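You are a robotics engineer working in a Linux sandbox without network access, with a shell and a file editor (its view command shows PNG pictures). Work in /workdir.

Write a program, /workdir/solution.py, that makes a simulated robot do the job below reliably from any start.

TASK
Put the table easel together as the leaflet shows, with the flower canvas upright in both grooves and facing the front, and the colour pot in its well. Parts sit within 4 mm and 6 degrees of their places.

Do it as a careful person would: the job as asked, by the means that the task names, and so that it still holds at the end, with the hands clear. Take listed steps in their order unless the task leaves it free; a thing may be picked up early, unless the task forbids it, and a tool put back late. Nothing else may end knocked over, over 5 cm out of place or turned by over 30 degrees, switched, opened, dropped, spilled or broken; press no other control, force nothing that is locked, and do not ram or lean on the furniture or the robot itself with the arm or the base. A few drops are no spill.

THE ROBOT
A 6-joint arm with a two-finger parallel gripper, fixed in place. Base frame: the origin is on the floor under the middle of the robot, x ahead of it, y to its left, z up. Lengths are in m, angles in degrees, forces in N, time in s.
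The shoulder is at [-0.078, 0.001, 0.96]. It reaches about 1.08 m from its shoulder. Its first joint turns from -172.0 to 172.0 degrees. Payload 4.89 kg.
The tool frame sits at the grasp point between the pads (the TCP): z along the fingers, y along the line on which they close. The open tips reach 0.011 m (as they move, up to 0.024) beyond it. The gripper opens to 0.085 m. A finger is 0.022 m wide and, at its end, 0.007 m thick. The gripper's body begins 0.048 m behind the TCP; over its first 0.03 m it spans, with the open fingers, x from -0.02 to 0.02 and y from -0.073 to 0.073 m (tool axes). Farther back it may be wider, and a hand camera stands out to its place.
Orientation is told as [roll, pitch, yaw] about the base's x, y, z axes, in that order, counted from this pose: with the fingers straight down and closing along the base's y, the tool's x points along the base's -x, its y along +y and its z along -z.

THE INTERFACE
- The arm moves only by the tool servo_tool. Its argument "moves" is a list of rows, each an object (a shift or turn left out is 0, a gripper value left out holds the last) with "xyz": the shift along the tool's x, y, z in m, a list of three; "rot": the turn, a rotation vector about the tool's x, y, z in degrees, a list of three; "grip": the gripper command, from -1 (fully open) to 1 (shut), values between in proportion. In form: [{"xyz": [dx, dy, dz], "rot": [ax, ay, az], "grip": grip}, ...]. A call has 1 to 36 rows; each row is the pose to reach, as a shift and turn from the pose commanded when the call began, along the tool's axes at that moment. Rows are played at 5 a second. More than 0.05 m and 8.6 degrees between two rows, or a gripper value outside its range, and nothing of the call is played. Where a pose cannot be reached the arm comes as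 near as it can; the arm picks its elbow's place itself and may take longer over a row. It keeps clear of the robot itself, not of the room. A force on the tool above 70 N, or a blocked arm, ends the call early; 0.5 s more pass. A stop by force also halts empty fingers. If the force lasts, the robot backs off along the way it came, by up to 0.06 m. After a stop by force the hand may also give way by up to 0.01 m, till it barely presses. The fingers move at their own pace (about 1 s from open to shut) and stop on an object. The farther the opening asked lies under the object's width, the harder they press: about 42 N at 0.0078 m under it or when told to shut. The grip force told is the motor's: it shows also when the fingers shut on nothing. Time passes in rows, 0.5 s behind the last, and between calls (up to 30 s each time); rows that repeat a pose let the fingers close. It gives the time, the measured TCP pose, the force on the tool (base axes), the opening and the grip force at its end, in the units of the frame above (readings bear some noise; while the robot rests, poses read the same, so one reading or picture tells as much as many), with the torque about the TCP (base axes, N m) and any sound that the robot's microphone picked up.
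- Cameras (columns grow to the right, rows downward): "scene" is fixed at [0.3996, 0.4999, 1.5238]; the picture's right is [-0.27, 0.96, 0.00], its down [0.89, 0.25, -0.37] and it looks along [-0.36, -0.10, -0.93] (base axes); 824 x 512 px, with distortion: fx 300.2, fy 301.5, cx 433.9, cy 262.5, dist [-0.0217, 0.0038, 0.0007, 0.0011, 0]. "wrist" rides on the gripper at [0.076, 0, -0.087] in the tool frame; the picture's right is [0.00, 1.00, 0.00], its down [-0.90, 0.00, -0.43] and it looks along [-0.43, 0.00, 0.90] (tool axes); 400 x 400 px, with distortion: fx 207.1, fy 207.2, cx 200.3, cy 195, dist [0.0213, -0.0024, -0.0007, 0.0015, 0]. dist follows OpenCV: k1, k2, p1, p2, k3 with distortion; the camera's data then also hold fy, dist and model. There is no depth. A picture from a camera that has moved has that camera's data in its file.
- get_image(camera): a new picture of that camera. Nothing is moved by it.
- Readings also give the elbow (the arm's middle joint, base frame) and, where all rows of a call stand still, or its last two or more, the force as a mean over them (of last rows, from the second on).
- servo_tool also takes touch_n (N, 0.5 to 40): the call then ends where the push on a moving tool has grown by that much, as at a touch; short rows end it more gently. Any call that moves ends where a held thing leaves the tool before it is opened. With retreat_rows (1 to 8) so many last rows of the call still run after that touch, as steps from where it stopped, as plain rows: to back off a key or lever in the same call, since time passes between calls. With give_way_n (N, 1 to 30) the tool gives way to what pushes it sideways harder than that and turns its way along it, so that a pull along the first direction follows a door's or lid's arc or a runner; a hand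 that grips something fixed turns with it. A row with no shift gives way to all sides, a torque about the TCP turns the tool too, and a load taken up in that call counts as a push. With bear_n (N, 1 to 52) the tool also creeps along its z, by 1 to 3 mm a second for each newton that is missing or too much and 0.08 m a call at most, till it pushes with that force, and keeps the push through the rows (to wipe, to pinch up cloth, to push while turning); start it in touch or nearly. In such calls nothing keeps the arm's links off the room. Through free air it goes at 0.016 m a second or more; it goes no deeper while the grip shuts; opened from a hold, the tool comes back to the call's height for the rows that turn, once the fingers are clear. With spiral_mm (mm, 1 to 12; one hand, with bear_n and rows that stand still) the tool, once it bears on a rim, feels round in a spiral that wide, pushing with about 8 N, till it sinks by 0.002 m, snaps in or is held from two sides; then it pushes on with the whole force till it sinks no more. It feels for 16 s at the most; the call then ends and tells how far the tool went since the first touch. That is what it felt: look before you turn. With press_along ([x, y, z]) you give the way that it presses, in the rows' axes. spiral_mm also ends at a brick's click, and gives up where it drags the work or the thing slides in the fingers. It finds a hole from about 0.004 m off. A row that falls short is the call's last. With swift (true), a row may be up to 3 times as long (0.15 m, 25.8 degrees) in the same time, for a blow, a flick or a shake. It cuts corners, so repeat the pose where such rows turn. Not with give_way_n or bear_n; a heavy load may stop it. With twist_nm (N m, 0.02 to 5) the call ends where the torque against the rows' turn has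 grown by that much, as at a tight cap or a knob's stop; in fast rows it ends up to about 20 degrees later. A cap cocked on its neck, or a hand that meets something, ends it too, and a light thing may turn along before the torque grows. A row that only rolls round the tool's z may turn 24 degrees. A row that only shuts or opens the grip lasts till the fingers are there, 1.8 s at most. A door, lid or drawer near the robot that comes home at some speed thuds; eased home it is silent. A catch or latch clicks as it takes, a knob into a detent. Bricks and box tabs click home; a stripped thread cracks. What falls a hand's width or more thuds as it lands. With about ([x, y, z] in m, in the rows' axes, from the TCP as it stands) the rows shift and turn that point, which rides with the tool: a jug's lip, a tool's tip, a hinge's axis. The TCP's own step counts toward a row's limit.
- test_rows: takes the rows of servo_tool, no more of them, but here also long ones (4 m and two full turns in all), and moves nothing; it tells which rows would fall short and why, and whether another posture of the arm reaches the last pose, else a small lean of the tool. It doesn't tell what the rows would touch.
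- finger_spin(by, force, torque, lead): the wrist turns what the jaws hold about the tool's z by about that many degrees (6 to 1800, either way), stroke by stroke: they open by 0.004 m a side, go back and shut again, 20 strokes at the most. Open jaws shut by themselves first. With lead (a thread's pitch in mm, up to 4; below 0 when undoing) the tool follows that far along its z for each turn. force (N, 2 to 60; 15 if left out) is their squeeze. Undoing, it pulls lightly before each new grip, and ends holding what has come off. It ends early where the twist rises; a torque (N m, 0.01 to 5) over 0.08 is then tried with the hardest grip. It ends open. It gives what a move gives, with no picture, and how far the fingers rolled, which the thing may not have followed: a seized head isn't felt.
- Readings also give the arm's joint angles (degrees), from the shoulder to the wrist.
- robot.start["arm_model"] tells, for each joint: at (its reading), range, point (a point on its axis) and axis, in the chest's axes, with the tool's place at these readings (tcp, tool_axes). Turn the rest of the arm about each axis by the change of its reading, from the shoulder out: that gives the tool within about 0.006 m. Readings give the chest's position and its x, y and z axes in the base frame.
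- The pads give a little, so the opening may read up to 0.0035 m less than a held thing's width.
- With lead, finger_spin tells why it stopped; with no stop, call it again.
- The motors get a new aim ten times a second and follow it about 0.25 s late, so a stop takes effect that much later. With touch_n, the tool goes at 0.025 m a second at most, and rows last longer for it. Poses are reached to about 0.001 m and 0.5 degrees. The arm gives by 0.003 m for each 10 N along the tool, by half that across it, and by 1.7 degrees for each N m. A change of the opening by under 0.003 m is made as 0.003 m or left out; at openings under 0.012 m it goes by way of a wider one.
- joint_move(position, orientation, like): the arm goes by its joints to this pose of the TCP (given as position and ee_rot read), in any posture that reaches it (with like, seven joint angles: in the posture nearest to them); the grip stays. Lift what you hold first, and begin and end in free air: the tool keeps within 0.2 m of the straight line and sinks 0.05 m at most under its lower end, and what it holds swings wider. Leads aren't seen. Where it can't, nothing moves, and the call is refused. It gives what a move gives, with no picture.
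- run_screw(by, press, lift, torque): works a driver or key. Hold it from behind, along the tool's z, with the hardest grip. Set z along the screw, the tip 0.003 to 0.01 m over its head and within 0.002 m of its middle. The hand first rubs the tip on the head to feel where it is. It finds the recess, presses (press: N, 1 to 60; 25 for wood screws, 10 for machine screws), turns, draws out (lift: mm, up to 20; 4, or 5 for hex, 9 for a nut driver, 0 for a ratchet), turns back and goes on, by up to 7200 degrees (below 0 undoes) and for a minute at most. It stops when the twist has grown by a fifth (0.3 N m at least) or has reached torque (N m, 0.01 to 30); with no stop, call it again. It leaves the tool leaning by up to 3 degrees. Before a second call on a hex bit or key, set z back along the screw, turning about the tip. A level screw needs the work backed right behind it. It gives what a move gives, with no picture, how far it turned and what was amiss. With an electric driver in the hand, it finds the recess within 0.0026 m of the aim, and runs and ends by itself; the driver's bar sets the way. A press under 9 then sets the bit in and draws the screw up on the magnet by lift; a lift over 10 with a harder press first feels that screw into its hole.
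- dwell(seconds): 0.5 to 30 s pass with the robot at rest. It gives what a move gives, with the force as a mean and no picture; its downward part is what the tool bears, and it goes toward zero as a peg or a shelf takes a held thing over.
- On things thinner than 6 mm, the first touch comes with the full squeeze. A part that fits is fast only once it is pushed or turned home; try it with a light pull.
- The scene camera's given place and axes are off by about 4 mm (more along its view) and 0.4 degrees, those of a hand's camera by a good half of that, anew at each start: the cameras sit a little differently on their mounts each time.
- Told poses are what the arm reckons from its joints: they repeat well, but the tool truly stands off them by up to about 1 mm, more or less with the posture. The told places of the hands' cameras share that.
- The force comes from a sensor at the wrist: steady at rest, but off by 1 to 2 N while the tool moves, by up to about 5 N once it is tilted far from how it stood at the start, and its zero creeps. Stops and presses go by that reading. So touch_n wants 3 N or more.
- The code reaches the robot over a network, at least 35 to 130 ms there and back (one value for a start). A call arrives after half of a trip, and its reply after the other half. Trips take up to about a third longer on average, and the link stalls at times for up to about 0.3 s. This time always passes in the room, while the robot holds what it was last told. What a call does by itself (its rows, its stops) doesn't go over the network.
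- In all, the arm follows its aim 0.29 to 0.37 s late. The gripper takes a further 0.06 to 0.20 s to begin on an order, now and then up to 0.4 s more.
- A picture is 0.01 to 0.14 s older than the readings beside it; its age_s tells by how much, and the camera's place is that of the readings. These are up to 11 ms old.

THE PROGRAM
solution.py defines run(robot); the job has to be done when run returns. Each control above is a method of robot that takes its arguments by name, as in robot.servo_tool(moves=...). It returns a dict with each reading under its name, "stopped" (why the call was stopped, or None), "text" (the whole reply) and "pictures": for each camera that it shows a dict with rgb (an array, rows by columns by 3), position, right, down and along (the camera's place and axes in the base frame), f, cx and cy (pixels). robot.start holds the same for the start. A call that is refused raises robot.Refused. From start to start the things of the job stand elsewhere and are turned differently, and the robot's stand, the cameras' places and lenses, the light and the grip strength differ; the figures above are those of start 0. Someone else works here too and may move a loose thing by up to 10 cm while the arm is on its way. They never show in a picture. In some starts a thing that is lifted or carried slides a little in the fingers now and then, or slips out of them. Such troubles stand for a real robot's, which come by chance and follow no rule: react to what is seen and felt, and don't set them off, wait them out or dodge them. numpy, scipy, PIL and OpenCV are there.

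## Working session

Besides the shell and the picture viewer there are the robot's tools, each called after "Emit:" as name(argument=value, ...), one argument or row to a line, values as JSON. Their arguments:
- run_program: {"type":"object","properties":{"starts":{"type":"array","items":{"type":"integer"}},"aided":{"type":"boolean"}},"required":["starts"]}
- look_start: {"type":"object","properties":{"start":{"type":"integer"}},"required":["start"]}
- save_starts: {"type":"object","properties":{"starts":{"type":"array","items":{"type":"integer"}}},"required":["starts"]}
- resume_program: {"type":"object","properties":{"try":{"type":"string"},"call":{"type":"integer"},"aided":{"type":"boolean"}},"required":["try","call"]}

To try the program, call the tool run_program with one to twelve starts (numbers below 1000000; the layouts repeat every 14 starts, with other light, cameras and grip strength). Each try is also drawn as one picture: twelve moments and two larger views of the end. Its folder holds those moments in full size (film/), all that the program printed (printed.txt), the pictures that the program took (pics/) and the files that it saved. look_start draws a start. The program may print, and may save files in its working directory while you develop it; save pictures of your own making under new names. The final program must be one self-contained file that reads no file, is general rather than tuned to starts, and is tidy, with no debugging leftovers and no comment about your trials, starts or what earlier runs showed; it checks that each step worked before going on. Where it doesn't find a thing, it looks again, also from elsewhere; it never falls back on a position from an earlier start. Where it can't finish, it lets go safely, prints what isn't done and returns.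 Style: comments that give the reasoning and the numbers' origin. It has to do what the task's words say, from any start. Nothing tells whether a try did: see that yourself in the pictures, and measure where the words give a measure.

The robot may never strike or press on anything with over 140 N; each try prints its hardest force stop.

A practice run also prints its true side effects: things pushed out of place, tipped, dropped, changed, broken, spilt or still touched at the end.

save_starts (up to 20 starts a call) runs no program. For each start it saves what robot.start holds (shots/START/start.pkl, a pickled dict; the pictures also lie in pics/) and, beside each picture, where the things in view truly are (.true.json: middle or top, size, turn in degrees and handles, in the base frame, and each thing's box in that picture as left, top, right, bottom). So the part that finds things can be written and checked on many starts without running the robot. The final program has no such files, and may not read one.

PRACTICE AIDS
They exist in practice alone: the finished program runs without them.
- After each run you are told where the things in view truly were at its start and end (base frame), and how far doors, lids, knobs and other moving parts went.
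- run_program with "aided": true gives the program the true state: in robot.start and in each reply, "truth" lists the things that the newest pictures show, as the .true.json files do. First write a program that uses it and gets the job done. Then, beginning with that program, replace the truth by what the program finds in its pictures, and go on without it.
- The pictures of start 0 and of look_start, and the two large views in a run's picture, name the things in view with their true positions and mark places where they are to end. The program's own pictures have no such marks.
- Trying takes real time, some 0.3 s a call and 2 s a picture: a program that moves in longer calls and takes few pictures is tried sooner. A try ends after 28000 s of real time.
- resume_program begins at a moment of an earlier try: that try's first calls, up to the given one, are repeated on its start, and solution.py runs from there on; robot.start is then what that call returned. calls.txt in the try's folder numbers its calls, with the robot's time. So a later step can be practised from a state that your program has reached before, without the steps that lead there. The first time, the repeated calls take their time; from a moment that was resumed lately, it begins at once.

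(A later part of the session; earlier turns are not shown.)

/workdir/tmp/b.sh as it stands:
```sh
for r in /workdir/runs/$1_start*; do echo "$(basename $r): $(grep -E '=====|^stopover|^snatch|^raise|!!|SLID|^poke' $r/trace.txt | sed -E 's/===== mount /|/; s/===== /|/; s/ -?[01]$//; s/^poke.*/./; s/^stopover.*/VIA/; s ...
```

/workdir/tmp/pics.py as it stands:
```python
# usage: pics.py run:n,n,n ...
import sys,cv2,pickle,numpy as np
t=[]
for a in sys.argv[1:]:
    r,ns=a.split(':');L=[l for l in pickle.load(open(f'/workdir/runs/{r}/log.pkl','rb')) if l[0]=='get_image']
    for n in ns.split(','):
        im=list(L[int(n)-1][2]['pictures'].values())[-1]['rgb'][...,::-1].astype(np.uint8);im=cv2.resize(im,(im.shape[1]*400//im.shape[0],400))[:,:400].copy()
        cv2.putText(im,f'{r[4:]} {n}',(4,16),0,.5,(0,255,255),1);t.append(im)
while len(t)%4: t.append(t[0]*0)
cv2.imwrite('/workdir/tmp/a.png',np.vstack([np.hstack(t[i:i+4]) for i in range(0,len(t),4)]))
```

Emit:
run_program(
  starts=[330,331,332,333,334,335,336,337,338,339,340,341],
  aided=true,
)

```text
start 330: the program ran to its end; ended at 411 s after 167 calls; force stops 0; side effects: none; picture: runs/056_start330/film.png
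truly, at the start (base frame, m): easel post middle [0.355, 0.577, 0.834], turned 0.0 degrees; post knob middle [0.182, 0.561, 0.754], turned 11.0 degrees; easel post middle [0.285, 0.577, 0.834], turned 0.0 degrees; post knob middle [0.467, 0.664, 0.752], turned -178.0 degrees; easel ledge middle [0.373, 0.368, 0.759], turned -159.0 degrees; flower canvas middle [0.785, 0.552, 0.794], turned -90.0 degrees; clamp bar middle [0.848, 0.417, 0.759], turned 28.0 degrees; sealed colour pot middle [0.527, 0.404, 0.769], turned 36.0 degrees
truly, at the end (base frame, m): easel post middle [0.617, 0.547, 0.84], turned -15.0 degrees; post knob middle [0.182, 0.561, 0.754], turned 11.0 degrees; easel post middle [0.473, 0.547, 0.84], turned -14.0 degrees; post knob middle [0.467, 0.664, 0.752], turned -178.0 degrees; easel ledge middle [0.545, 0.523, 0.795], turned 0.0 degrees; flower canvas middle [0.545, 0.547, 0.844], turned 0.0 degrees; clamp bar middle [0.848, 0.417, 0.759], turned 28.0 degrees; sealed colour pot middle [0.527, 0.404, 0.769], turned 36.0 degrees; easel foot middle [0.545, 0.54, 0.767], turned 0.0 degrees; easel work board middle [0.545, 0.487, 0.759], turned 0.0 degrees
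Trouble: dropped.

start 331: the program ran to its end; ended at 797 s after 304 calls; force stops 0; side effects: none; picture: runs/056_start331/film.png
truly, at the start (base frame, m): easel post middle [0.405, 0.627, 0.834], turned 0.0 degrees; post knob middle [0.267, 0.521, 0.763], turned -18.0 degrees; easel post middle [0.335, 0.627, 0.834], turned 0.0 degrees; post knob middle [0.486, 0.708, 0.752], turned 7.0 degrees; easel ledge middle [0.395, 0.443, 0.759], turned 0.0 degrees; flower canvas middle [0.835, 0.602, 0.794], turned -90.0 degrees; clamp bar middle [0.795, 0.447, 0.759], turned 0.0 degrees; sealed colour pot middle [0.595, 0.447, 0.769], turned 0.0 degrees
truly, at the end (base frame, m): easel post middle [0.667, 0.597, 0.84], turned 12.0 degrees; post knob middle [0.267, 0.521, 0.763], turned -18.0 degrees; easel post middle [0.523, 0.597, 0.84], turned -11.0 degrees; post knob middle [0.486, 0.708, 0.752], turned 7.0 degrees; easel ledge middle [0.595, 0.574, 0.795], turned 0.0 degrees; flower canvas middle [0.594, 0.598, 0.844], turned 0.0 degrees; clamp bar middle [0.795, 0.447, 0.759], turned 0.0 degrees; sealed colour pot middle [0.595, 0.445, 0.769], turned 0.0 degrees; easel foot middle [0.595, 0.59, 0.767], turned 0.0 degrees; easel work board middle [0.595, 0.537, 0.759], turned 0.0 degrees; painting shirt middle [0.536, 0.885, 0.776], its own corners (two of the hem, then the upper outer ends) [[0.54, 0.806, 0.745], [0.532, 0.878, 0.745], [0.634, 0.934, 0.745], [0.459, 0.83, 0.745]], the middle of its top edge [0.559, 0.969, 0.749], 21% lying open
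Trouble: dropped.
Trouble: the canvas is not to be found.

start 332: the program ran to its end; ended at 3464 s after 1037 calls; force stops 0; side effects: easel canvas on the floor; picture: runs/056_start332/film.png
truly, at the start (base frame, m): easel post middle [0.355, 0.677, 0.834], turned 0.0 degrees; post knob middle [0.166, 0.644, 0.754], turned -109.0 degrees; easel post middle [0.285, 0.677, 0.834], turned 0.0 degrees; post knob middle [0.347, 0.575, 0.763], turned -155.0 degrees; easel ledge middle [0.345, 0.493, 0.759], turned 0.0 degrees; flower canvas middle [0.785, 0.652, 0.794], turned -90.0 degrees; clamp bar middle [0.841, 0.495, 0.759], turned 21.0 degrees; sealed colour pot middle [0.532, 0.503, 0.769], turned -77.0 degrees
truly, at the end (base frame, m): easel post middle [0.617, 0.647, 0.84], turned -11.0 degrees; post knob middle [0.166, 0.644, 0.754], turned -109.0 degrees; easel post middle [0.473, 0.647, 0.84], turned -11.0 degrees; post knob middle [0.347, 0.575, 0.763], turned -155.0 degrees; easel ledge middle [0.545, 0.623, 0.795], turned 0.0 degrees; flower canvas middle [0.498, 0.157, 0.006], turned -7.0 degrees; clamp bar middle [0.841, 0.495, 0.759], turned 21.0 degrees; sealed colour pot middle [0.532, 0.503, 0.769], turned -77.0 degrees; easel foot middle [0.545, 0.639, 0.767], turned 0.0 degrees; easel work board middle [0.545, 0.587, 0.759], turned 0.0 degrees; painting shirt middle [0.486, 0.935, 0.776], its own corners (two of the hem, then the upper outer ends) [[0.49, 0.856, 0.745], [0.482, 0.928, 0.745], [0.584, 0.984, 0.745], [0.409, 0.88, 0.745]], the middle of its top edge [0.509, 1.019, 0.749], 21% lying open; washing tub middle [0.495, 0.932, 0.782], turned 0.0 degrees
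truly, parts that move: white kit box right front ear turns from 90 (shut) to 0 (open) degrees: -0 at the start, -0 to -0 on the way, -0 at the end; white kit box right side turns from 90 (shut) to 0 (open) degrees: 0 at the start, 0 to 0 on the way, 0 at the end; white kit box right back ear turns from 90 (shut) to 0 (open) degrees: 0 at the start, 0 to 0 on the way, 0 at the end; white kit box right lid wing turns from 90 (shut) to 0 (open) degrees: 0 at the start, 0 to 0 on the way, 0 at the end
Trouble: dropped.
Trouble: the canvas is not to be found.
Trouble: the canvas is not to be found.
Trouble: the canvas is not to be found.
Trouble: the canvas is not to be found.
Trouble: the canvas is not to be found.
Trouble: the canvas is not to be found.
Trouble: the canvas is not to be found.
Trouble: the canvas is not to be found.
Trouble: the canvas is not to be found.
Trouble: the canvas is not to be found.
Trouble: the canvas is not to be found.
Not done: the easel lacks its canvas, clamp bar, right knob, left knob, colour pot.

start 333: the program ran to its end; ended at 708 s after 254 calls; force stops 0; side effects: none; picture: runs/056_start333/film.png
truly, at the start (base frame, m): easel post middle [0.355, 0.627, 0.834], turned 0.0 degrees; post knob middle [0.263, 0.673, 0.763], turned 171.0 degrees; easel post middle [0.285, 0.627, 0.834], turned 0.0 degrees; post knob middle [0.318, 0.582, 0.763], turned -80.0 degrees; easel ledge middle [0.345, 0.443, 0.759], turned 0.0 degrees; flower canvas middle [0.785, 0.602, 0.794], turned -90.0 degrees; clamp bar middle [0.836, 0.449, 0.759], turned -32.0 degrees; sealed colour pot middle [0.555, 0.449, 0.769], turned 74.0 degrees
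truly, at the end (base frame, m): easel post middle [0.474, 0.597, 0.84], turned 0.0 degrees; post knob middle [0.263, 0.673, 0.763], turned 171.0 degrees; easel post middle [0.618, 0.597, 0.84], turned -12.0 degrees; post knob middle [0.318, 0.582, 0.763], turned -80.0 degrees; easel ledge middle [0.546, 0.573, 0.795], turned 0.0 degrees; flower canvas middle [0.545, 0.597, 0.844], turned 0.0 degrees; clamp bar middle [0.836, 0.449, 0.759], turned -32.0 degrees; sealed colour pot middle [0.555, 0.449, 0.769], turned 74.0 degrees; easel foot middle [0.545, 0.589, 0.767], turned 0.0 degrees; easel work board middle [0.545, 0.537, 0.759], turned 0.0 degrees; painting shirt middle [0.486, 0.885, 0.776], its own corners (two of the hem, then the upper outer ends) [[0.49, 0.806, 0.745], [0.482, 0.878, 0.745], [0.584, 0.934, 0.745], [0.409, 0.83, 0.745]], the middle of its top edge [0.509, 0.969, 0.749], 21% lying open; washing tub middle [0.495, 0.882, 0.782], turned 0.0 degrees
Trouble: stopped in row 1: the held thing left the tool; the commanded pose is now the measured one.
Trouble: dropped.

start 334: the program ran to its end; ended at 407 s after 167 calls; force stops 0; side effects: none; picture: runs/056_start334/film.png
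truly, at the start (base frame, m): easel post middle [0.305, 0.627, 0.834], turned 0.0 degrees; post knob middle [0.213, 0.59, 0.763], turned 92.0 degrees; easel post middle [0.235, 0.627, 0.834], turned 0.0 degrees; post knob middle [0.499, 0.718, 0.754], turned 75.0 degrees; easel ledge middle [0.302, 0.401, 0.759], turned 16.0 degrees; flower canvas middle [0.735, 0.602, 0.794], turned -90.0 degrees; clamp bar middle [0.782, 0.469, 0.759], turned 11.0 degrees; sealed colour pot middle [0.495, 0.447, 0.769], turned 0.0 degrees
truly, at the end (base frame, m): easel post middle [0.567, 0.597, 0.84], turned -15.0 degrees; post knob middle [0.213, 0.59, 0.763], turned 92.0 degrees; easel post middle [0.423, 0.597, 0.84], turned -14.0 degrees; easel ledge middle [0.495, 0.572, 0.795], turned 0.0 degrees; flower canvas middle [0.495, 0.596, 0.844], turned 0.0 degrees; clamp bar middle [0.782, 0.469, 0.759], turned 11.0 degrees; sealed colour pot middle [0.495, 0.447, 0.769], turned 0.0 degrees; easel foot middle [0.495, 0.589, 0.767], turned 0.0 degrees; easel work board middle [0.495, 0.537, 0.759], turned 0.0 degrees; painting shirt middle [0.436, 0.885, 0.776], its own corners (two of the hem, then the upper outer ends) [[0.44, 0.806, 0.745], [0.432, 0.878, 0.745], [0.534, 0.934, 0.745], [0.359, 0.83, 0.745]], the middle of its top edge [0.459, 0.969, 0.749], 21% lying open; washing tub middle [0.445, 0.882, 0.782], turned 0.0 degrees
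truly, parts that move: white kit box right back ear turns from 90 (shut) to 0 (open) degrees: 0 at the start, 0 to 0 on the way, 0 at the end
Trouble: dropped.

start 335: the program ran to its end; ended at 383 s after 159 calls; force stops 0; side effects: none; picture: runs/056_start335/film.png
truly, at the start (base frame, m): easel post middle [0.482, 0.617, 0.834], turned -45.0 degrees; post knob middle [0.313, 0.708, 0.754], turned -163.0 degrees; easel post middle [0.433, 0.666, 0.834], turned -45.0 degrees; post knob middle [0.578, 0.646, 0.754], turned -173.0 degrees; easel ledge middle [0.36, 0.464, 0.759], turned 124.0 degrees; flower canvas middle [0.769, 0.295, 0.794], turned -135.0 degrees; clamp bar middle [0.864, 0.27, 0.759], turned 53.0 degrees; sealed colour pot middle [0.489, 0.355, 0.769], turned -45.0 degrees
truly, at the end (base frame, m): easel post middle [0.646, 0.41, 0.84], turned -60.0 degrees; post knob middle [0.313, 0.708, 0.754], turned -163.0 degrees; easel post middle [0.544, 0.512, 0.84], turned -45.0 degrees; easel ledge middle [0.578, 0.443, 0.795], turned -45.0 degrees; flower canvas middle [0.595, 0.46, 0.844], turned -45.0 degrees; clamp bar middle [0.864, 0.27, 0.759], turned 53.0 degrees; sealed colour pot middle [0.489, 0.355, 0.769], turned -45.0 degrees; easel foot middle [0.59, 0.456, 0.767], turned -45.0 degrees; easel work board middle [0.553, 0.419, 0.759], turned -45.0 degrees; painting shirt middle [0.757, 0.707, 0.776], its own corners (two of the hem, then the upper outer ends) [[0.704, 0.647, 0.745], [0.75, 0.704, 0.745], [0.862, 0.672, 0.745], [0.664, 0.722, 0.745]], the middle of its top edge [0.833, 0.75, 0.749], 21% lying open; washing tub middle [0.762, 0.698, 0.782], turned -45.0 degrees
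truly, parts that move: white kit box right side turns from 90 (shut) to 0 (open) degrees: 0 at the start, 0 to 0 on the way, 0 at the end; white kit box right back ear turns from 90 (shut) to 0 (open) degrees: 0 at the start, 0 to 0 on the way, 0 at the end; white kit box right lid wing turns from 90 (shut) to 0 (open) degrees: 0 at the start, 0 to 0 on the way, 0 at the end
Trouble: dropped.

start 336: the program ran to its end; ended at 690 s after 264 calls; force stops 0; side effects: none; picture: runs/056_start336/film.png
truly, at the start (base frame, m): easel post middle [0.355, 0.677, 0.834], turned 0.0 degrees; post knob middle [0.231, 0.562, 0.763], turned 74.0 degrees; easel post middle [0.285, 0.677, 0.834], turned 0.0 degrees; post knob middle [0.338, 0.644, 0.763], turned -180.0 degrees; easel ledge middle [0.345, 0.493, 0.759], turned 0.0 degrees; flower canvas middle [0.785, 0.652, 0.794], turned -90.0 degrees; clamp bar middle [0.797, 0.495, 0.759], turned 163.0 degrees; sealed colour pot middle [0.545, 0.497, 0.769], turned 0.0 degrees
truly, at the end (base frame, m): easel post middle [0.617, 0.647, 0.84], turned -15.0 degrees; post knob middle [0.231, 0.562, 0.763], turned 74.0 degrees; easel post middle [0.473, 0.647, 0.84], turned -15.0 degrees; post knob middle [0.338, 0.644, 0.763], turned -180.0 degrees; easel ledge middle [0.545, 0.623, 0.795], turned 0.0 degrees; flower canvas middle [0.545, 0.647, 0.844], turned 0.0 degrees; clamp bar middle [0.797, 0.495, 0.759], turned 163.0 degrees; sealed colour pot middle [0.545, 0.497, 0.769], turned 0.0 degrees; easel foot middle [0.545, 0.639, 0.767], turned 0.0 degrees; easel work board middle [0.545, 0.587, 0.759], turned 0.0 degrees; painting shirt middle [0.486, 0.935, 0.776], its own corners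 (two of the hem, then the upper outer ends) [[0.49, 0.856, 0.745], [0.482, 0.928, 0.745], [0.584, 0.984, 0.745], [0.409, 0.88, 0.745]], the middle of its top edge [0.509, 1.019, 0.749], 21% lying open; washing tub middle [0.495, 0.932, 0.782], turned 0.0 degrees
truly, parts that move: white kit box right front ear turns from 90 (shut) to 0 (open) degrees: -0 at the start, -0 to -0 on the way, -0 at the end; white kit box right side turns from 90 (shut) to 0 (open) degrees: 0 at the start, 0 to 0 on the way, 0 at the end; white kit box right back ear turns from 90 (shut) to 0 (open) degrees: 0 at the start, 0 to 0 on the way, 0 at the end; white kit box right lid wing turns from 90 (shut) to 0 (open) degrees: 0 at the start, 0 to 0 on the way, 0 at the end
Trouble: dropped.

start 337: the program ran to its end; ended at 616 s after 236 calls; force stops 0; side effects: none; picture: runs/056_start337/film.png
truly, at the start (base frame, m): easel post middle [0.305, 0.527, 0.834], turned 0.0 degrees; post knob middle [0.122, 0.365, 0.754], turned 95.0 degrees; easel post middle [0.235, 0.527, 0.834], turned 0.0 degrees; post knob middle [0.313, 0.616, 0.754], turned 66.0 degrees; easel ledge middle [0.254, 0.349, 0.759], turned 108.0 degrees; flower canvas middle [0.735, 0.502, 0.794], turned -90.0 degrees; clamp bar middle [0.761, 0.353, 0.759], turned -5.0 degrees; sealed colour pot middle [0.495, 0.347, 0.769], turned 0.0 degrees
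truly, at the end (base frame, m): easel post middle [0.567, 0.497, 0.84], turned -10.0 degrees; post knob middle [0.122, 0.365, 0.754], turned 95.0 degrees; easel post middle [0.423, 0.497, 0.84], turned -2.0 degrees; post knob middle [0.313, 0.616, 0.754], turned 66.0 degrees; easel ledge middle [0.494, 0.473, 0.795], turned 0.0 degrees; flower canvas middle [0.494, 0.498, 0.844], turned 0.0 degrees; clamp bar middle [0.761, 0.353, 0.759], turned -5.0 degrees; sealed colour pot middle [0.495, 0.347, 0.769], turned 0.0 degrees; easel foot middle [0.495, 0.489, 0.767], turned 0.0 degrees; easel work board middle [0.495, 0.437, 0.759], turned 0.0 degrees; painting shirt middle [0.436, 0.785, 0.776], its own corners (two of the hem, then the upper outer ends) [[0.44, 0.706, 0.745], [0.432, 0.778, 0.745], [0.534, 0.834, 0.745], [0.359, 0.73, 0.745]], the middle of its top edge [0.459, 0.869, 0.749], 21% lying open; washing tub middle [0.445, 0.782, 0.782], turned 0.0 degrees
Trouble: dropped.
Trouble: the canvas is no longer where it was.

start 338: the program ran to its end; ended at 622 s after 242 calls; force stops 0; side effects: none; picture: runs/056_start338/film.png
truly, at the start (base frame, m): easel post middle [0.255, 0.677, 0.834], turned 0.0 degrees; post knob middle [0.152, 0.73, 0.763], turned 147.0 degrees; easel post middle [0.185, 0.677, 0.834], turned 0.0 degrees; post knob middle [0.289, 0.76, 0.752], turned 174.0 degrees; easel ledge middle [0.245, 0.493, 0.759], turned 0.0 degrees; flower canvas middle [0.685, 0.652, 0.794], turned -90.0 degrees; clamp bar middle [0.785, 0.644, 0.757], turned 116.0 degrees; sealed colour pot middle [0.425, 0.482, 0.769], turned -77.0 degrees; easel work board middle [0.445, 0.587, 0.759], turned 0.0 degrees
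truly, at the end (base frame, m): easel post middle [0.517, 0.647, 0.84], turned -11.0 degrees; post knob middle [0.152, 0.73, 0.763], turned 147.0 degrees; easel post middle [0.373, 0.647, 0.84], turned 11.0 degrees; post knob middle [0.289, 0.76, 0.752], turned 174.0 degrees; easel ledge middle [0.444, 0.623, 0.795], turned 0.0 degrees; flower canvas middle [0.445, 0.646, 0.844], turned 0.0 degrees; clamp bar middle [0.785, 0.644, 0.757], turned 116.0 degrees; sealed colour pot middle [0.425, 0.482, 0.769], turned -77.0 degrees; easel foot middle [0.445, 0.639, 0.767], turned 0.0 degrees; easel work board middle [0.445, 0.587, 0.759], turned 0.0 degrees; painting shirt middle [0.386, 0.935, 0.776], its own corners (two of the hem, then the upper outer ends) [[0.39, 0.856, 0.745], [0.382, 0.928, 0.745], [0.484, 0.984, 0.745], [0.309, 0.88, 0.745]], the middle of its top edge [0.409, 1.019, 0.749], 21% lying open; washing tub middle [0.395, 0.932, 0.782], turned 0.0 degrees
Trouble: the ledge is no longer where it was.
Trouble: dropped.

start 339: the program ran to its end; ended at 3171 s after 1019 calls; force stops 0; side effects: easel canvas on the floor; picture: runs/056_start339/film.png
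truly, at the start (base frame, m): easel post middle [0.255, 0.727, 0.834], turned 0.0 degrees; post knob middle [0.133, 0.759, 0.763], turned -151.0 degrees; easel post middle [0.185, 0.727, 0.834], turned 0.0 degrees; post knob middle [0.254, 0.652, 0.763], turned 119.0 degrees; easel ledge middle [0.183, 0.545, 0.759], turned 171.0 degrees; flower canvas middle [0.685, 0.702, 0.794], turned -90.0 degrees; clamp bar middle [0.757, 0.584, 0.759], turned -113.0 degrees; sealed colour pot middle [0.465, 0.548, 0.769], turned 171.0 degrees; easel work board middle [0.445, 0.637, 0.759], turned 0.0 degrees; easel foot middle [0.445, 0.689, 0.767], turned 0.0 degrees
truly, at the end (base frame, m): easel post middle [0.373, 0.697, 0.84], turned 0.0 degrees; post knob middle [0.133, 0.759, 0.763], turned -151.0 degrees; easel post middle [0.517, 0.697, 0.84], turned -45.0 degrees; post knob middle [0.254, 0.652, 0.763], turned 119.0 degrees; easel ledge middle [0.446, 0.673, 0.795], turned 0.0 degrees; clamp bar middle [0.757, 0.584, 0.759], turned -113.0 degrees; sealed colour pot middle [0.465, 0.548, 0.769], turned 171.0 degrees; easel foot middle [0.445, 0.689, 0.767], turned 0.0 degrees; easel work board middle [0.445, 0.637, 0.759], turned 0.0 degrees; painting shirt middle [0.386, 0.985, 0.776], its own corners (two of the hem, then the upper outer ends) [[0.39, 0.906, 0.745], [0.382, 0.978, 0.745], [0.484, 1.034, 0.745], [0.309, 0.93, 0.745]], the middle of its top edge [0.409, 1.069, 0.749], 21% lying open; washing tub middle [0.395, 0.982, 0.782], turned 0.0 degrees
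truly, parts that move: white kit box right front ear turns from 90 (shut) to 0 (open) degrees: -0 at the start, -0 to -0 on the way, -0 at the end; white kit box right back ear turns from 90 (shut) to 0 (open) degrees: 0 at the start, 0 to 0 on the way, 0 at the end; white kit box right lid wing turns from 90 (shut) to 0 (open) degrees: 0 at the start, 0 to 0 on the way, 0 at the end
Trouble: dropped.
Trouble: the canvas is not to be found.
Trouble: the canvas is not to be found.
Trouble: the canvas is not to be found.
Trouble: the canvas is not to be found.
Trouble: the canvas is not to be found.
Trouble: the canvas is not to be found.
Trouble: the canvas is not to be found.
Trouble: the canvas is not to be found.
Trouble: the canvas is not to be found.
Trouble: the canvas is not to be found.
Trouble: the canvas is not to be found.
Not done: the easel lacks its canvas, clamp bar, right knob, left knob, colour pot.

start 340: the program ran to its end; ended at 542 s after 213 calls; force stops 0; side effects: none; picture: runs/056_start340/film.png
truly, at the start (base frame, m): easel post middle [0.355, 0.627, 0.834], turned 0.0 degrees; post knob middle [0.159, 0.649, 0.754], turned 74.0 degrees; easel post middle [0.285, 0.627, 0.834], turned 0.0 degrees; post knob middle [0.327, 0.521, 0.763], turned 151.0 degrees; easel ledge middle [0.345, 0.443, 0.759], turned 0.0 degrees; flower canvas middle [0.785, 0.602, 0.794], turned -90.0 degrees; clamp bar middle [0.798, 0.447, 0.759], turned -33.0 degrees; sealed colour pot middle [0.545, 0.447, 0.769], turned 0.0 degrees
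truly, at the end (base frame, m): easel post middle [0.618, 0.598, 0.84], turned 11.0 degrees; post knob middle [0.159, 0.649, 0.754], turned 74.0 degrees; easel post middle [0.475, 0.598, 0.84], turned 4.0 degrees; post knob middle [0.327, 0.521, 0.763], turned 151.0 degrees; easel ledge middle [0.547, 0.574, 0.795], turned 0.0 degrees; flower canvas middle [0.545, 0.598, 0.844], turned 0.0 degrees; clamp bar middle [0.798, 0.447, 0.759], turned -33.0 degrees; sealed colour pot middle [0.545, 0.446, 0.769], turned -1.0 degrees; easel foot middle [0.546, 0.59, 0.767], turned 0.0 degrees; easel work board middle [0.545, 0.537, 0.759], turned 0.0 degrees
truly, parts that move: white kit box right front ear turns from 90 (shut) to 0 (open) degrees: -0 at the start, -0 to -0 on the way, -0 at the end; white kit box right side turns from 90 (shut) to 0 (open) degrees: 0 at the start, 0 to 0 on the way, 0 at the end; white kit box right back ear turns from 90 (shut) to 0 (open) degrees: 0 at the start, 0 to 0 on the way, 0 at the end; white kit box right lid wing turns from 90 (shut) to 0 (open) degrees: 0 at the start, 0 to 0 on the way, 0 at the end
Trouble: dropped.

start 341: the program ran to its end; ended at 592 s after 200 calls; force stops 0; side effects: none; picture: runs/056_start341/film.png
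truly, at the start (base frame, m): easel post middle [0.255, 0.577, 0.834], turned 0.0 degrees; post knob middle [0.068, 0.627, 0.754], turned 132.0 degrees; easel post middle [0.185, 0.577, 0.834], turned 0.0 degrees; post knob middle [0.295, 0.499, 0.763], turned 2.0 degrees; easel ledge middle [0.216, 0.39, 0.759], turned -153.0 degrees; flower canvas middle [0.685, 0.552, 0.794], turned -90.0 degrees; clamp bar middle [0.746, 0.393, 0.759], turned -45.0 degrees; sealed colour pot middle [0.445, 0.397, 0.769], turned 0.0 degrees
truly, at the end (base frame, m): easel post middle [0.372, 0.547, 0.84], turned -13.0 degrees; post knob middle [0.068, 0.627, 0.754], turned 132.0 degrees; easel post middle [0.516, 0.547, 0.84], turned -13.0 degrees; post knob middle [0.295, 0.499, 0.763], turned 2.0 degrees; easel ledge middle [0.444, 0.523, 0.795], turned 0.0 degrees; flower canvas middle [0.628, 0.582, 0.764], turned -64.0 degrees; clamp bar middle [0.746, 0.393, 0.759], turned -45.0 degrees; sealed colour pot middle [0.445, 0.397, 0.769], turned 0.0 degrees; easel foot middle [0.445, 0.539, 0.767], turned 0.0 degrees; easel work board middle [0.445, 0.487, 0.759], turned 0.0 degrees; painting shirt middle [0.386, 0.835, 0.776], its own corners (two of the hem, then the upper outer ends) [[0.39, 0.756, 0.745], [0.382, 0.828, 0.745], [0.484, 0.884, 0.745], [0.309, 0.78, 0.745]], the middle of its top edge [0.409, 0.919, 0.749], 21% lying open; easel leaflet middle [0.788, 0.774, 0.873], turned 1.0 degrees; washing tub middle [0.395, 0.832, 0.782], turned 0.0 degrees
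truly, parts that move: white kit box right front ear turns from 90 (shut) to 0 (open) degrees: -0 at the start, -0 to -0 on the way, -0 at the end; white kit box right back ear turns from 90 (shut) to 0 (open) degrees: 0 at the start, 0 to 0 on the way, 0 at the end; white kit box right lid wing turns from 90 (shut) to 0 (open) degrees: 0 at the start, 0 to 0 on the way, 0 at the end
Trouble: dropped.
Trouble: no grasp gets the canvas to its seat.
Trouble: no grasp gets the canvas to its seat.
Trouble: no grasp gets the canvas to its seat.
Trouble: no grasp gets the canvas to its seat.
Trouble: no grasp gets the canvas to its seat.
Not done: the easel lacks its canvas, clamp bar, right knob, left knob, colour pot.
```

```bash
cd /workdir; bash tmp/b.sh 056 | sed 's/^\([^:]*\):.*|_m canvas\(.*\)/\1 &/' | awk '{print $1}' >/dev/null; for r in runs/056_start*; do echo "$(basename $r): $(grep -h '^DROP\|^LANDED' $r/trace.txt | cut -c1-80 | tr '\n' ' ')"; done; bash tmp/b.sh 056 | sed 's/: .*ledge[^|]*|/: /' | cut -c1-260; for n in 332 339; do grep -A8 "^DROP" runs/056_start$n/trace.txt | cut -c1-200; done
```

```text
056_start330: DROP canvas row 9 of 30 at [165.4  -6.  254.8] LANDED flower canvas [178.3  -6.4  46.3] tilt 0 yaw -73.0 
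056_start331: DROP canvas row 15 of 21 at [ -0.5   0.8 173.7] LANDED flower canvas [  7.5 -93.7  32.1] tilt 126 yaw 1.0 
056_start332: DROP canvas row 14 of 40 at [ 65.1 -69.2 255.2] LANDED flower canvas [ -50.8 -491.6 -741.1] tilt 90 yaw -7.0 
056_start333: DROP canvas row 22 of 30 at [ -0.1   1.4 228.8] LANDED flower canvas [-100.1  -95.2   29.8] tilt 85 yaw -161.0 
056_start334: DROP canvas row 10 of 30 at [155.9  -2.8 254.9] LANDED flower canvas [188.6  -1.   44.9] tilt 0 yaw -72.0 
056_start335: DROP canvas row 26 of 28 at [  0.5   0.3 120.3] LANDED flower canvas [-1.  -0.1 95.1] tilt 0 yaw -45.0 
056_start336: DROP canvas row 7 of 22 at [  72.3 -105.6  255.4] LANDED flower canvas [133.4 -97.7  28.1] tilt 89 yaw -27.0 
056_start337: DROP canvas row 20 of 28 at [ -0.4   1.3 227.8] LANDED flower canvas [ -9.3  -1.6 116.4] tilt 90 yaw 103.0 
056_start338: DROP canvas row 23 of 30 at [ -0.4   0.3 201.2] LANDED flower canvas [-12.  -95.3  31.5] tilt 125 yaw 1.0 
056_start339: DROP canvas row 22 of 30 at [ -0.5  -0.4 228. ] LANDED flower canvas [-233.6 -362.1 -743.2] tilt 90 yaw -56.0 
056_start340: DROP canvas row 18 of 30 at [ 28.8  -0.1 255.1] LANDED flower canvas [-38.  -87.2  32.6] tilt 127 yaw 172.0 
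056_start341: DROP canvas row 12 of 28 at [110.6   3.2 255. ] LANDED flower canvas [183.6  35.5  15.5] tilt 83 yaw -64.0 
056_start330: _m canvas!dropped.|_m canvas.|_m clamp bar
056_start331: _m canvasVIA!dropped.|_m canvasVIA!the canvas is not to be found.|_m canvasVIAVIA.|_m clamp bar
056_start332: _m canvasVIA!dropped.!the canvas is not to be found.|_m canvas!the canvas is not to be found.!the canvas is not to be found.|_m canvas!the canvas is not to be found.!the canvas is not to be found.|_m canvas!the canvas is not to be found.!the canv
056_start333: _m canvas!dropped.|_m canvasVIAVIASLID0.44[-0. 0.1 14.5 0.1 -2.1 -0.1]SLID0.26[-5.7 0. 3.5 -0.4 5.1 0.5].|_m clamp bar
056_start334: _m canvas!dropped.|_m canvas.|_m clamp bar
056_start335: _m canvas!dropped.|_m canvas.|_m clamp bar
056_start336: _m canvasVIA!dropped.|_m canvasVIAVIAVIA.|_m clamp bar
056_start337: _m canvas!dropped.|_m canvasVIAVIA!the canvas is no longer where it was.|_m canvasVIA.|_m clamp bar
056_start338: _m canvas!dropped.|_m canvasVIAVIASLID0.32[-3.1 0.1 9.4 0.4 -0.3 0.1].|correct canvas|_m clamp bar
056_start339: _m canvas!dropped.!the canvas is not to be found.|_m canvas!the canvas is not to be found.!the canvas is not to be found.|_m canvas!the canvas is not to be found.!the canvas is not to be found.|_m canvas!the canvas is not to be found.!the canvas 
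056_start340: _m canvas!dropped.|_m canvasVIAVIA.|_m clamp bar
056_start341: _m canvas!dropped.|_m canvas!no grasp gets the canvas to its seat.|_m canvas!no grasp gets the canvas to its seat.|_m canvas!no grasp gets the canvas to its seat.|_m canvas!no grasp gets the canvas to its seat.|_m canvas!no grasp gets the canvas 
DROP canvas row 14 of 40 at [ 65.1 -69.2 255.2]
   #140 servo t=318.1 n=1 grip p=[0.6099, 0.5761, 1.0436] r=[-0.3, 0.1, 115.1] F=[1.2, -0.4, 0.2] gap=0.0  heard: thud, thud
   #141 dwell t=320.8 n=1 {'seconds': 2} p=[0.61, 0.5761, 1.0436] r=[-0.3, 0.1, 115.1] F=[0.9, -0.4, 0.7] gap=0.0  
   #142 picture 54
LANDED flower canvas [ -50.8 -491.6 -741.1] tilt 90 yaw -7.0
!! Trouble: dropped.
   #143 servo t=321.9 n=1 grip p=[0.61, 0.5761, 1.0436] r=[-0.3, 0.1, 115.1] F=[1.0, -0.6, 0.5] gap=0.0  
   #144 servo t=322.9 n=1 grip p=[0.6099, 0.5761, 1.0436] r=[-0.3, 0.1, 115.1] F=[1.1, -0.1, 0.6] gap=0.0  
   #145 servo t=325.6 n=9  p=[0.2747, 0.5888, 1.07] r=[0.2, -0.2, 89.9] F=[1.0, -0.3, 0.7] gap=0.0  
DROP canvas row 22 of 30 at [ -0.5  -0.4 228. ]
   #118 servo t=264.3 n=1 grip p=[0.4473, 0.6962, 1.0167] r=[0.3, 15.3, -0.1] F=[-1.0, -0.3, -0.1] gap=0.0  heard: thud, thud
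   #119 dwell t=266.9 n=1 {'seconds': 2} p=[0.4473, 0.6962, 1.0167] r=[0.3, 15.3, -0.1] F=[-1.2, -0.2, -0.1] gap=0.0  
   #120 picture 46
LANDED flower canvas [-233.6 -362.1 -743.2] tilt 90 yaw -56.0
!! Trouble: dropped.
   #121 servo t=267.9 n=1 grip p=[0.4473, 0.6962, 1.0167] r=[0.3, 15.3, -0.1] F=[-1.1, -0.5, -0.2] gap=0.0  
   #122 servo t=268.8 n=1 grip p=[0.4473, 0.6962, 1.0167] r=[0.3, 15.3, -0.1] F=[-0.9, -0.4, 0.0] gap=0.0  
   #123 servo t=272.9 n=16  p=[0.1746, 0.6364, 1.0695] r=[-0.1, 0.4, 90.2] F=[-0.2, -0.6, -0.4] gap=0.0  
```

```bash
cd /workdir && f=runs/056_start331/trace.txt; n=$(grep -n "^stopover" $f | sed -n 2p | cut -d: -f1); m=$(grep -n "not to be found" $f | head -1 | cut -d: -f1); sed -n "${n},${m}p" $f | grep -v "servo" | awk '/picture/{printf "P%s ", $3; next} /^judge canvas/{n++; if(n<3) print; next} /^judge/{next} {print}' | cut -c1-200 | head -20; sed -n "${n},${m}p" $f | grep "^judge canvas" | grep "ERR \[ *-\?[0-2]\.[0-9]* *-\?[0-2]\.[0-9]* *-\?[0-2]\.[0-9]* *\]" | cut -c1-170 | uniq | head -20;  f=runs/056_start337/trace.txt; grep -B7 "no longer" $f | grep judge | cut -c1-170
```

```text
stopover 27.903844854228986 9.631335733130092 0.025344704652631587 0
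P66 judge canvas [96.5] [100.] at [599.8 505.1 779.4] tilt 53.7 yaw 1.6 ERR [-1.2  1.1 -0.6] true tilt 126 yaw 1.0
judge canvas [51.  59.8 41.2 56.4 54.4] [100.   94.4  99.8  96.7 100. ] at [597.2 510.7 752.8] tilt 89.8 yaw 1.7 ERR [ -3.8   6.7 -27.2] true tilt 126 yaw 1.0
P67 P68 truth at [599.4 524.6 812.1] tilt 9.4 yaw 1.7 ERR [-0.6 12.6 -1.9] true tilt 155 yaw 2.0
truth2 at [600.4 524.  807. ] tilt 10.0 yaw 2.0 ERR [ 0.4 12.  -7. ] true tilt 155 yaw 2.0
P69 truth at [494.2 448.3 820.5] tilt 0.1 yaw -29.6 ERR [ 5.2 10.3 -5.5] true tilt 165 yaw -30.0
hold  0.02 px still 0.59 [-0.1 -0.1 -0.2 -0.   0.1  0. ]
P70 P71 P72 P73 P74 P75 P76 P77 P78 P79 P80 P81 P82 !! Trouble: the canvas is not to be found.
judge canvas [96.5] [100.] at [599.8 505.1 779.4] tilt 53.7 yaw 1.6 ERR [-1.2  1.1 -0.6] true tilt 126 yaw 1.0
judge canvas [97.3 95.  97.4 94.  96.7] [100. 100. 100. 100. 100.] at [599.8 505.3 779.7] tilt 53.6 yaw 1.7 ERR [-1.2  1.3 -0.3] true tilt 126 yaw 1.0
judge canvas [92.3] [98.2] at [599.7 504.8 779.5] tilt 53.9 yaw 1.6 ERR [-1.3  0.8 -0.5] true tilt 126 yaw 1.0
judge canvas [93.] [39.1] at [394.8 347.1 808.8] tilt 90.2 yaw -172.5 ERR [-0.2  0.1 -0.2] true tilt 90 yaw 95.0
judge canvas [75.8 79.4 75.2 89.6 91.6] [ 98.9 100.   93.7 100.   39. ] at [394.2 347.1 808.6] tilt 89.9 yaw -64.0 ERR [-0.8  0.1 -0.4] true tilt 90 yaw 95.0
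judge canvas [75.3 81.6 79.1 88.7 87.2] [ 98.9 100.   93.8 100.   39. ] at [394.2 347.1 808.5] tilt 89.9 yaw -63.4 ERR [-0.8  0.1 -0.5] true tilt 90 yaw 95.0
judge canvas [93.] [17.5] at [395.1 347.  809.1] tilt 90.0 yaw -107.1 ERR [0.1 0.  0.1] true tilt 90 yaw 95.0
```

```bash
cd /workdir && f=runs/056_start331/trace.txt; n=$(grep -n "^stopover" $f | sed -n 2p | cut -d: -f1); sed -n "${n},+26p" $f | grep -v "^judge" | cut -c1-190; echo; for f in runs/04[7-9]*/trace.txt runs/05[0-6]*/trace.txt; do awk -v f=$f '/^stopover/{c=$2; l=$3; s=""; on=(c>12)} on&&/servo/{match($0,/gap=[0-9.]+/); s=s" "substr($0,RSTART+4,RLENGTH-4)*1000} on&&/^truth /{print f, int(c), int(l), s, $0; on=0}' $f | sed 's/runs.//; s/.trace.txt//; s/truth at \[[^]]*\]//' | cut -c1-170; done
```

```text
stopover 27.903844854228986 9.631335733130092 0.025344704652631587 0
   #169 servo t=428.6 n=1 grip p=[0.6256, 0.5036, 0.9418] r=[-0.1, -15.0, 173.1] F=[0.2, 0.1, -0.4] gap=0.0389  
   #170 servo t=435.5 n=30  p=[0.637, 0.5451, 0.8725] r=[-9.5, 0.0, 1.7] F=[-0.3, -0.6, -1.0] gap=0.0389  
   #171 picture 66
   #172 servo t=437.0 n=2  p=[0.637, 0.5451, 0.8727] r=[-9.5, 0.0, 1.7] F=[-0.4, -0.4, -0.8] gap=0.0389  
   #173 servo t=440.5 n=14 {'touch_n': 5} p=[0.6372, 0.5359, 0.8184] r=[-9.5, 0.0, 1.7] F=[-0.8, -0.6, -0.5] gap=0.0389  
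   #174 picture 67
   #175 servo t=441.9 n=1 grip p=[0.6373, 0.5353, 0.8214] r=[-10.4, 0.0, 1.7] F=[-1.0, -3.0, 5.1] gap=0.0221  
   #176 servo t=445.5 n=14 {'touch_n': 10} p=[0.6373, 0.536, 0.8738] r=[-9.5, 0.0, 1.7] F=[-0.1, -0.9, -1.4] gap=0.0129  
   #177 picture 68
truth at [599.4 524.6 812.1] tilt 9.4 yaw 1.7 ERR [-0.6 12.6 -1.9] true tilt 155 yaw 2.0
truth2 at [600.4 524.  807. ] tilt 10.0 yaw 2.0 ERR [ 0.4 12.  -7. ] true tilt 155 yaw 2.0
   #178 servo t=448.8 n=12  p=[0.5296, 0.428, 0.8861] r=[0.0, 3.1, -29.4] F=[0.2, 0.0, -0.9] gap=0.0129  
   #179 picture 69
truth at [494.2 448.3 820.5] tilt 0.1 yaw -29.6 ERR [ 5.2 10.3 -5.5] true tilt 165 yaw -30.0
hold  0.02 px still 0.59 [-0.1 -0.1 -0.2 -0.   0.1  0. ]
   #180 servo t=453.5 n=30 {'touch_n': 3.5} p=[0.5297, 0.4281, 0.8578] r=[0.0, 3.1, -29.9] F=[-0.2, -0.3, 0.3] gap=0.0129 stopped in row 20: the force on the tool changed by as much as was a
   #181 servo t=454.8 n=1 grip p=[0.5297, 0.4281, 0.8578] r=[0.0, 3.1, -29.8] F=[0.2, -0.2, 0.0] gap=0.0265  
   #182 servo t=457.7 n=11 {'touch_n': 15} p=[0.5318, 0.426, 0.9132] r=[-0.1, 3.1, -29.9] F=[0.6, -0.2, -0.8] gap=0.0265  
   #183 servo t=460.4 n=9  p=[0.4688, 0.445, 0.9545] r=[0.0, -15.1, 5.8] F=[0.0, 0.1, -0.5] gap=0.0265  
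   #184 servo t=462.1 n=1 grip p=[0.4689, 0.445, 0.9545] r=[0.0, -15.0, 5.7] F=[-0.2, 0.0, -0.6] gap=0.0851  
   #185 picture 70

047_start313 14 44  31.9 31.9 31.9 31.9 18 12  tilt 95.2 yaw 8.8 ERR [ 0.8  0.4 -1.3] true tilt 95 yaw 8.0
048_start312 21 45  32.8 32.8 32.8 32.8 17.9 12.5  tilt 83.4 yaw -75.6 ERR [ 4.8 -2.4 -4.6] true tilt 95 yaw -71.0
049_start311 21 59  36.4 36.4 36.4 36.4 20.4 12 12  tilt 114.9 yaw -65.7 ERR [-13.9   5.7   0.5] true tilt 73 yaw -80.0
050_start310 26 47  37.2 37.2 37.2 37.2 22.8 12.5  tilt 87.2 yaw -90.4 ERR [-1.  -0.5 -1.5] true tilt 87 yaw -90.0
050_start310 16 35  36 36 36 36 21.1 12  tilt 90.5 yaw -147.1 ERR [-0.5  2.1  0.3] true tilt 90 yaw -147.0
051_start315 22 65  29.2 29.2 29.2 29.2 15.6 12.4  tilt 90.0 yaw -94.0 ERR [ 0.1 -0.8 -2.8] true tilt 90 yaw -94.0
052_start321 22 61  36.5 36.5 36.5 36.5 36.5 20.3 11.9  tilt 121.9 yaw 100.2 ERR [5.4 0.6 2.2] true tilt 119 yaw 107.0
053_start312 25 35  52 52 52 52 29.1 12  tilt 83.4 yaw -78.4 ERR [ 5.3  7.2 -6.6] true tilt 90 yaw -64.0
054_start315 29 55  33.6 33.6 33.6 33.6 18.8 12.4  tilt 90.2 yaw -93.8 ERR [-0.4 -3.1 -2.5] true tilt 90 yaw -94.0
055_start321 26 61  43.2 43.2 43.2 43.2 43.2 25.2 11.9  tilt 122.0 yaw 100.2 ERR [3.5 6.8 0.3] true tilt 118 yaw 108.0
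056_start331 27 9  38.9 38.9 38.9 38.9 22.1 12.9  tilt 9.4 yaw 1.7 ERR [-0.6 12.6 -1.9] true tilt 155 yaw 2.0
056_start331 27 51  29.9 29.7 29.7 29.7 19.1 12.4  tilt 80.3 yaw 158.3 ERR [-2.2  3.5 -2. ] true tilt 99 yaw -24.0
056_start333 20 37  43 43 43 43 25.9 11.9  tilt 85.4 yaw -165.6 ERR [-1.1 -0.4 -1.8] true tilt 86 yaw -165.0
056_start336 30 47  43.2 43.2 43.2 43.2 25.2 12.1  tilt 132.8 yaw -27.5 ERR [ 1.7  1.3 -2.7] true tilt 132 yaw -26.0
056_start338 28 55  43.2 43.2 43.2 43.2 26.4 12  tilt 54.9 yaw -150.3 ERR [-3.8  5.3  3.9] true tilt 120 yaw 21.0
056_start340 27 56  52.4 52.4 52.4 52.4 52.4 33.1 12 12  tilt 127.3 yaw 141.8 ERR [0.2 7.7 3.8] true tilt 121 yaw 150.0
```

```bash
cd /workdir && f=runs/056_start331/trace.txt; awk '/picture 70$/{on=1} /picture 95$/{on=0} on' $f | grep -v servo | awk '/picture/{if(b)print "  best: " b; b=""; bs=0; printf "P%s ", $3; next} /^judge canvas/{split($0,a,/[\[\]]/); n=split(a[2],e," "); m=split(a[4],c," "); s=0; for(i=1;i<=n;i++)s+=e[i]/n; t=100; for(i=1;i<=m;i++) if(c[i]<t)t=c[i]; if(s*t>bs){bs=s*t;b=$0}; next} /^judge/{next} {print}' | cut -c1-220; python3 tmp/pics.py 056_start331:70,71,72,73,74,75,76,77
```

```text
P70 P71   best: judge canvas [32.2 34.7] [86.9 83. ] at [514.1 486.3 793.2] tilt 0.1 yaw 147.4 ERR [ 5.1 13.3 25.2] true tilt 99 yaw -29.0
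P72 P73 P74   best: judge canvas [51.9] [8.] at [686.7 380.7 784.3] tilt 0.3 yaw 0.3 ERR [177.7 -92.3  16.3] true tilt 99 yaw -29.0
P75 P76 P77 P78   best: judge canvas [54.7 46.5] [77.8 78. ] at [599.9 748.2 784.4] tilt 0.1 yaw -0.1 ERR [ 90.9 275.2  16.4] true tilt 99 yaw -29.0
P79 P80 P81 P82 !! Trouble: the canvas is not to be found.
  best: judge canvas [28.4 33. ] [23.4 46.8] at [446.4 467.7 793.4] tilt 0.0 yaw -2.4 ERR [-62.6  -5.3  25.4] true tilt 99 yaw -29.0
P83 P84 P85   best: judge canvas [82.3 94.3] [100. 100.] at [507.7 474.4 766.8] tilt 98.8 yaw 151.3 ERR [-1.3  1.4 -1.2] true tilt 99 yaw -29.0
P86 P87 P88 P89   best: judge canvas [89.2 96.3 90.7 75.4] [100. 100. 100. 100.] at [507.6 474.  767.1] tilt 99.7 yaw 151.4 ERR [-1.4  1.  -0.9] true tilt 99 yaw -29.0
P90 P91 misfit foot 0.00 [-0. -0.  0.]
misfit right post 0.31 [ 0.5  1.1 -0.1]
misfit left post 0.27 [0.1 1.  0.1]
misfit ledge 0.45 [0.8 1.6 0. ]
===== _m canvas 0
P92 P93 P94 
```

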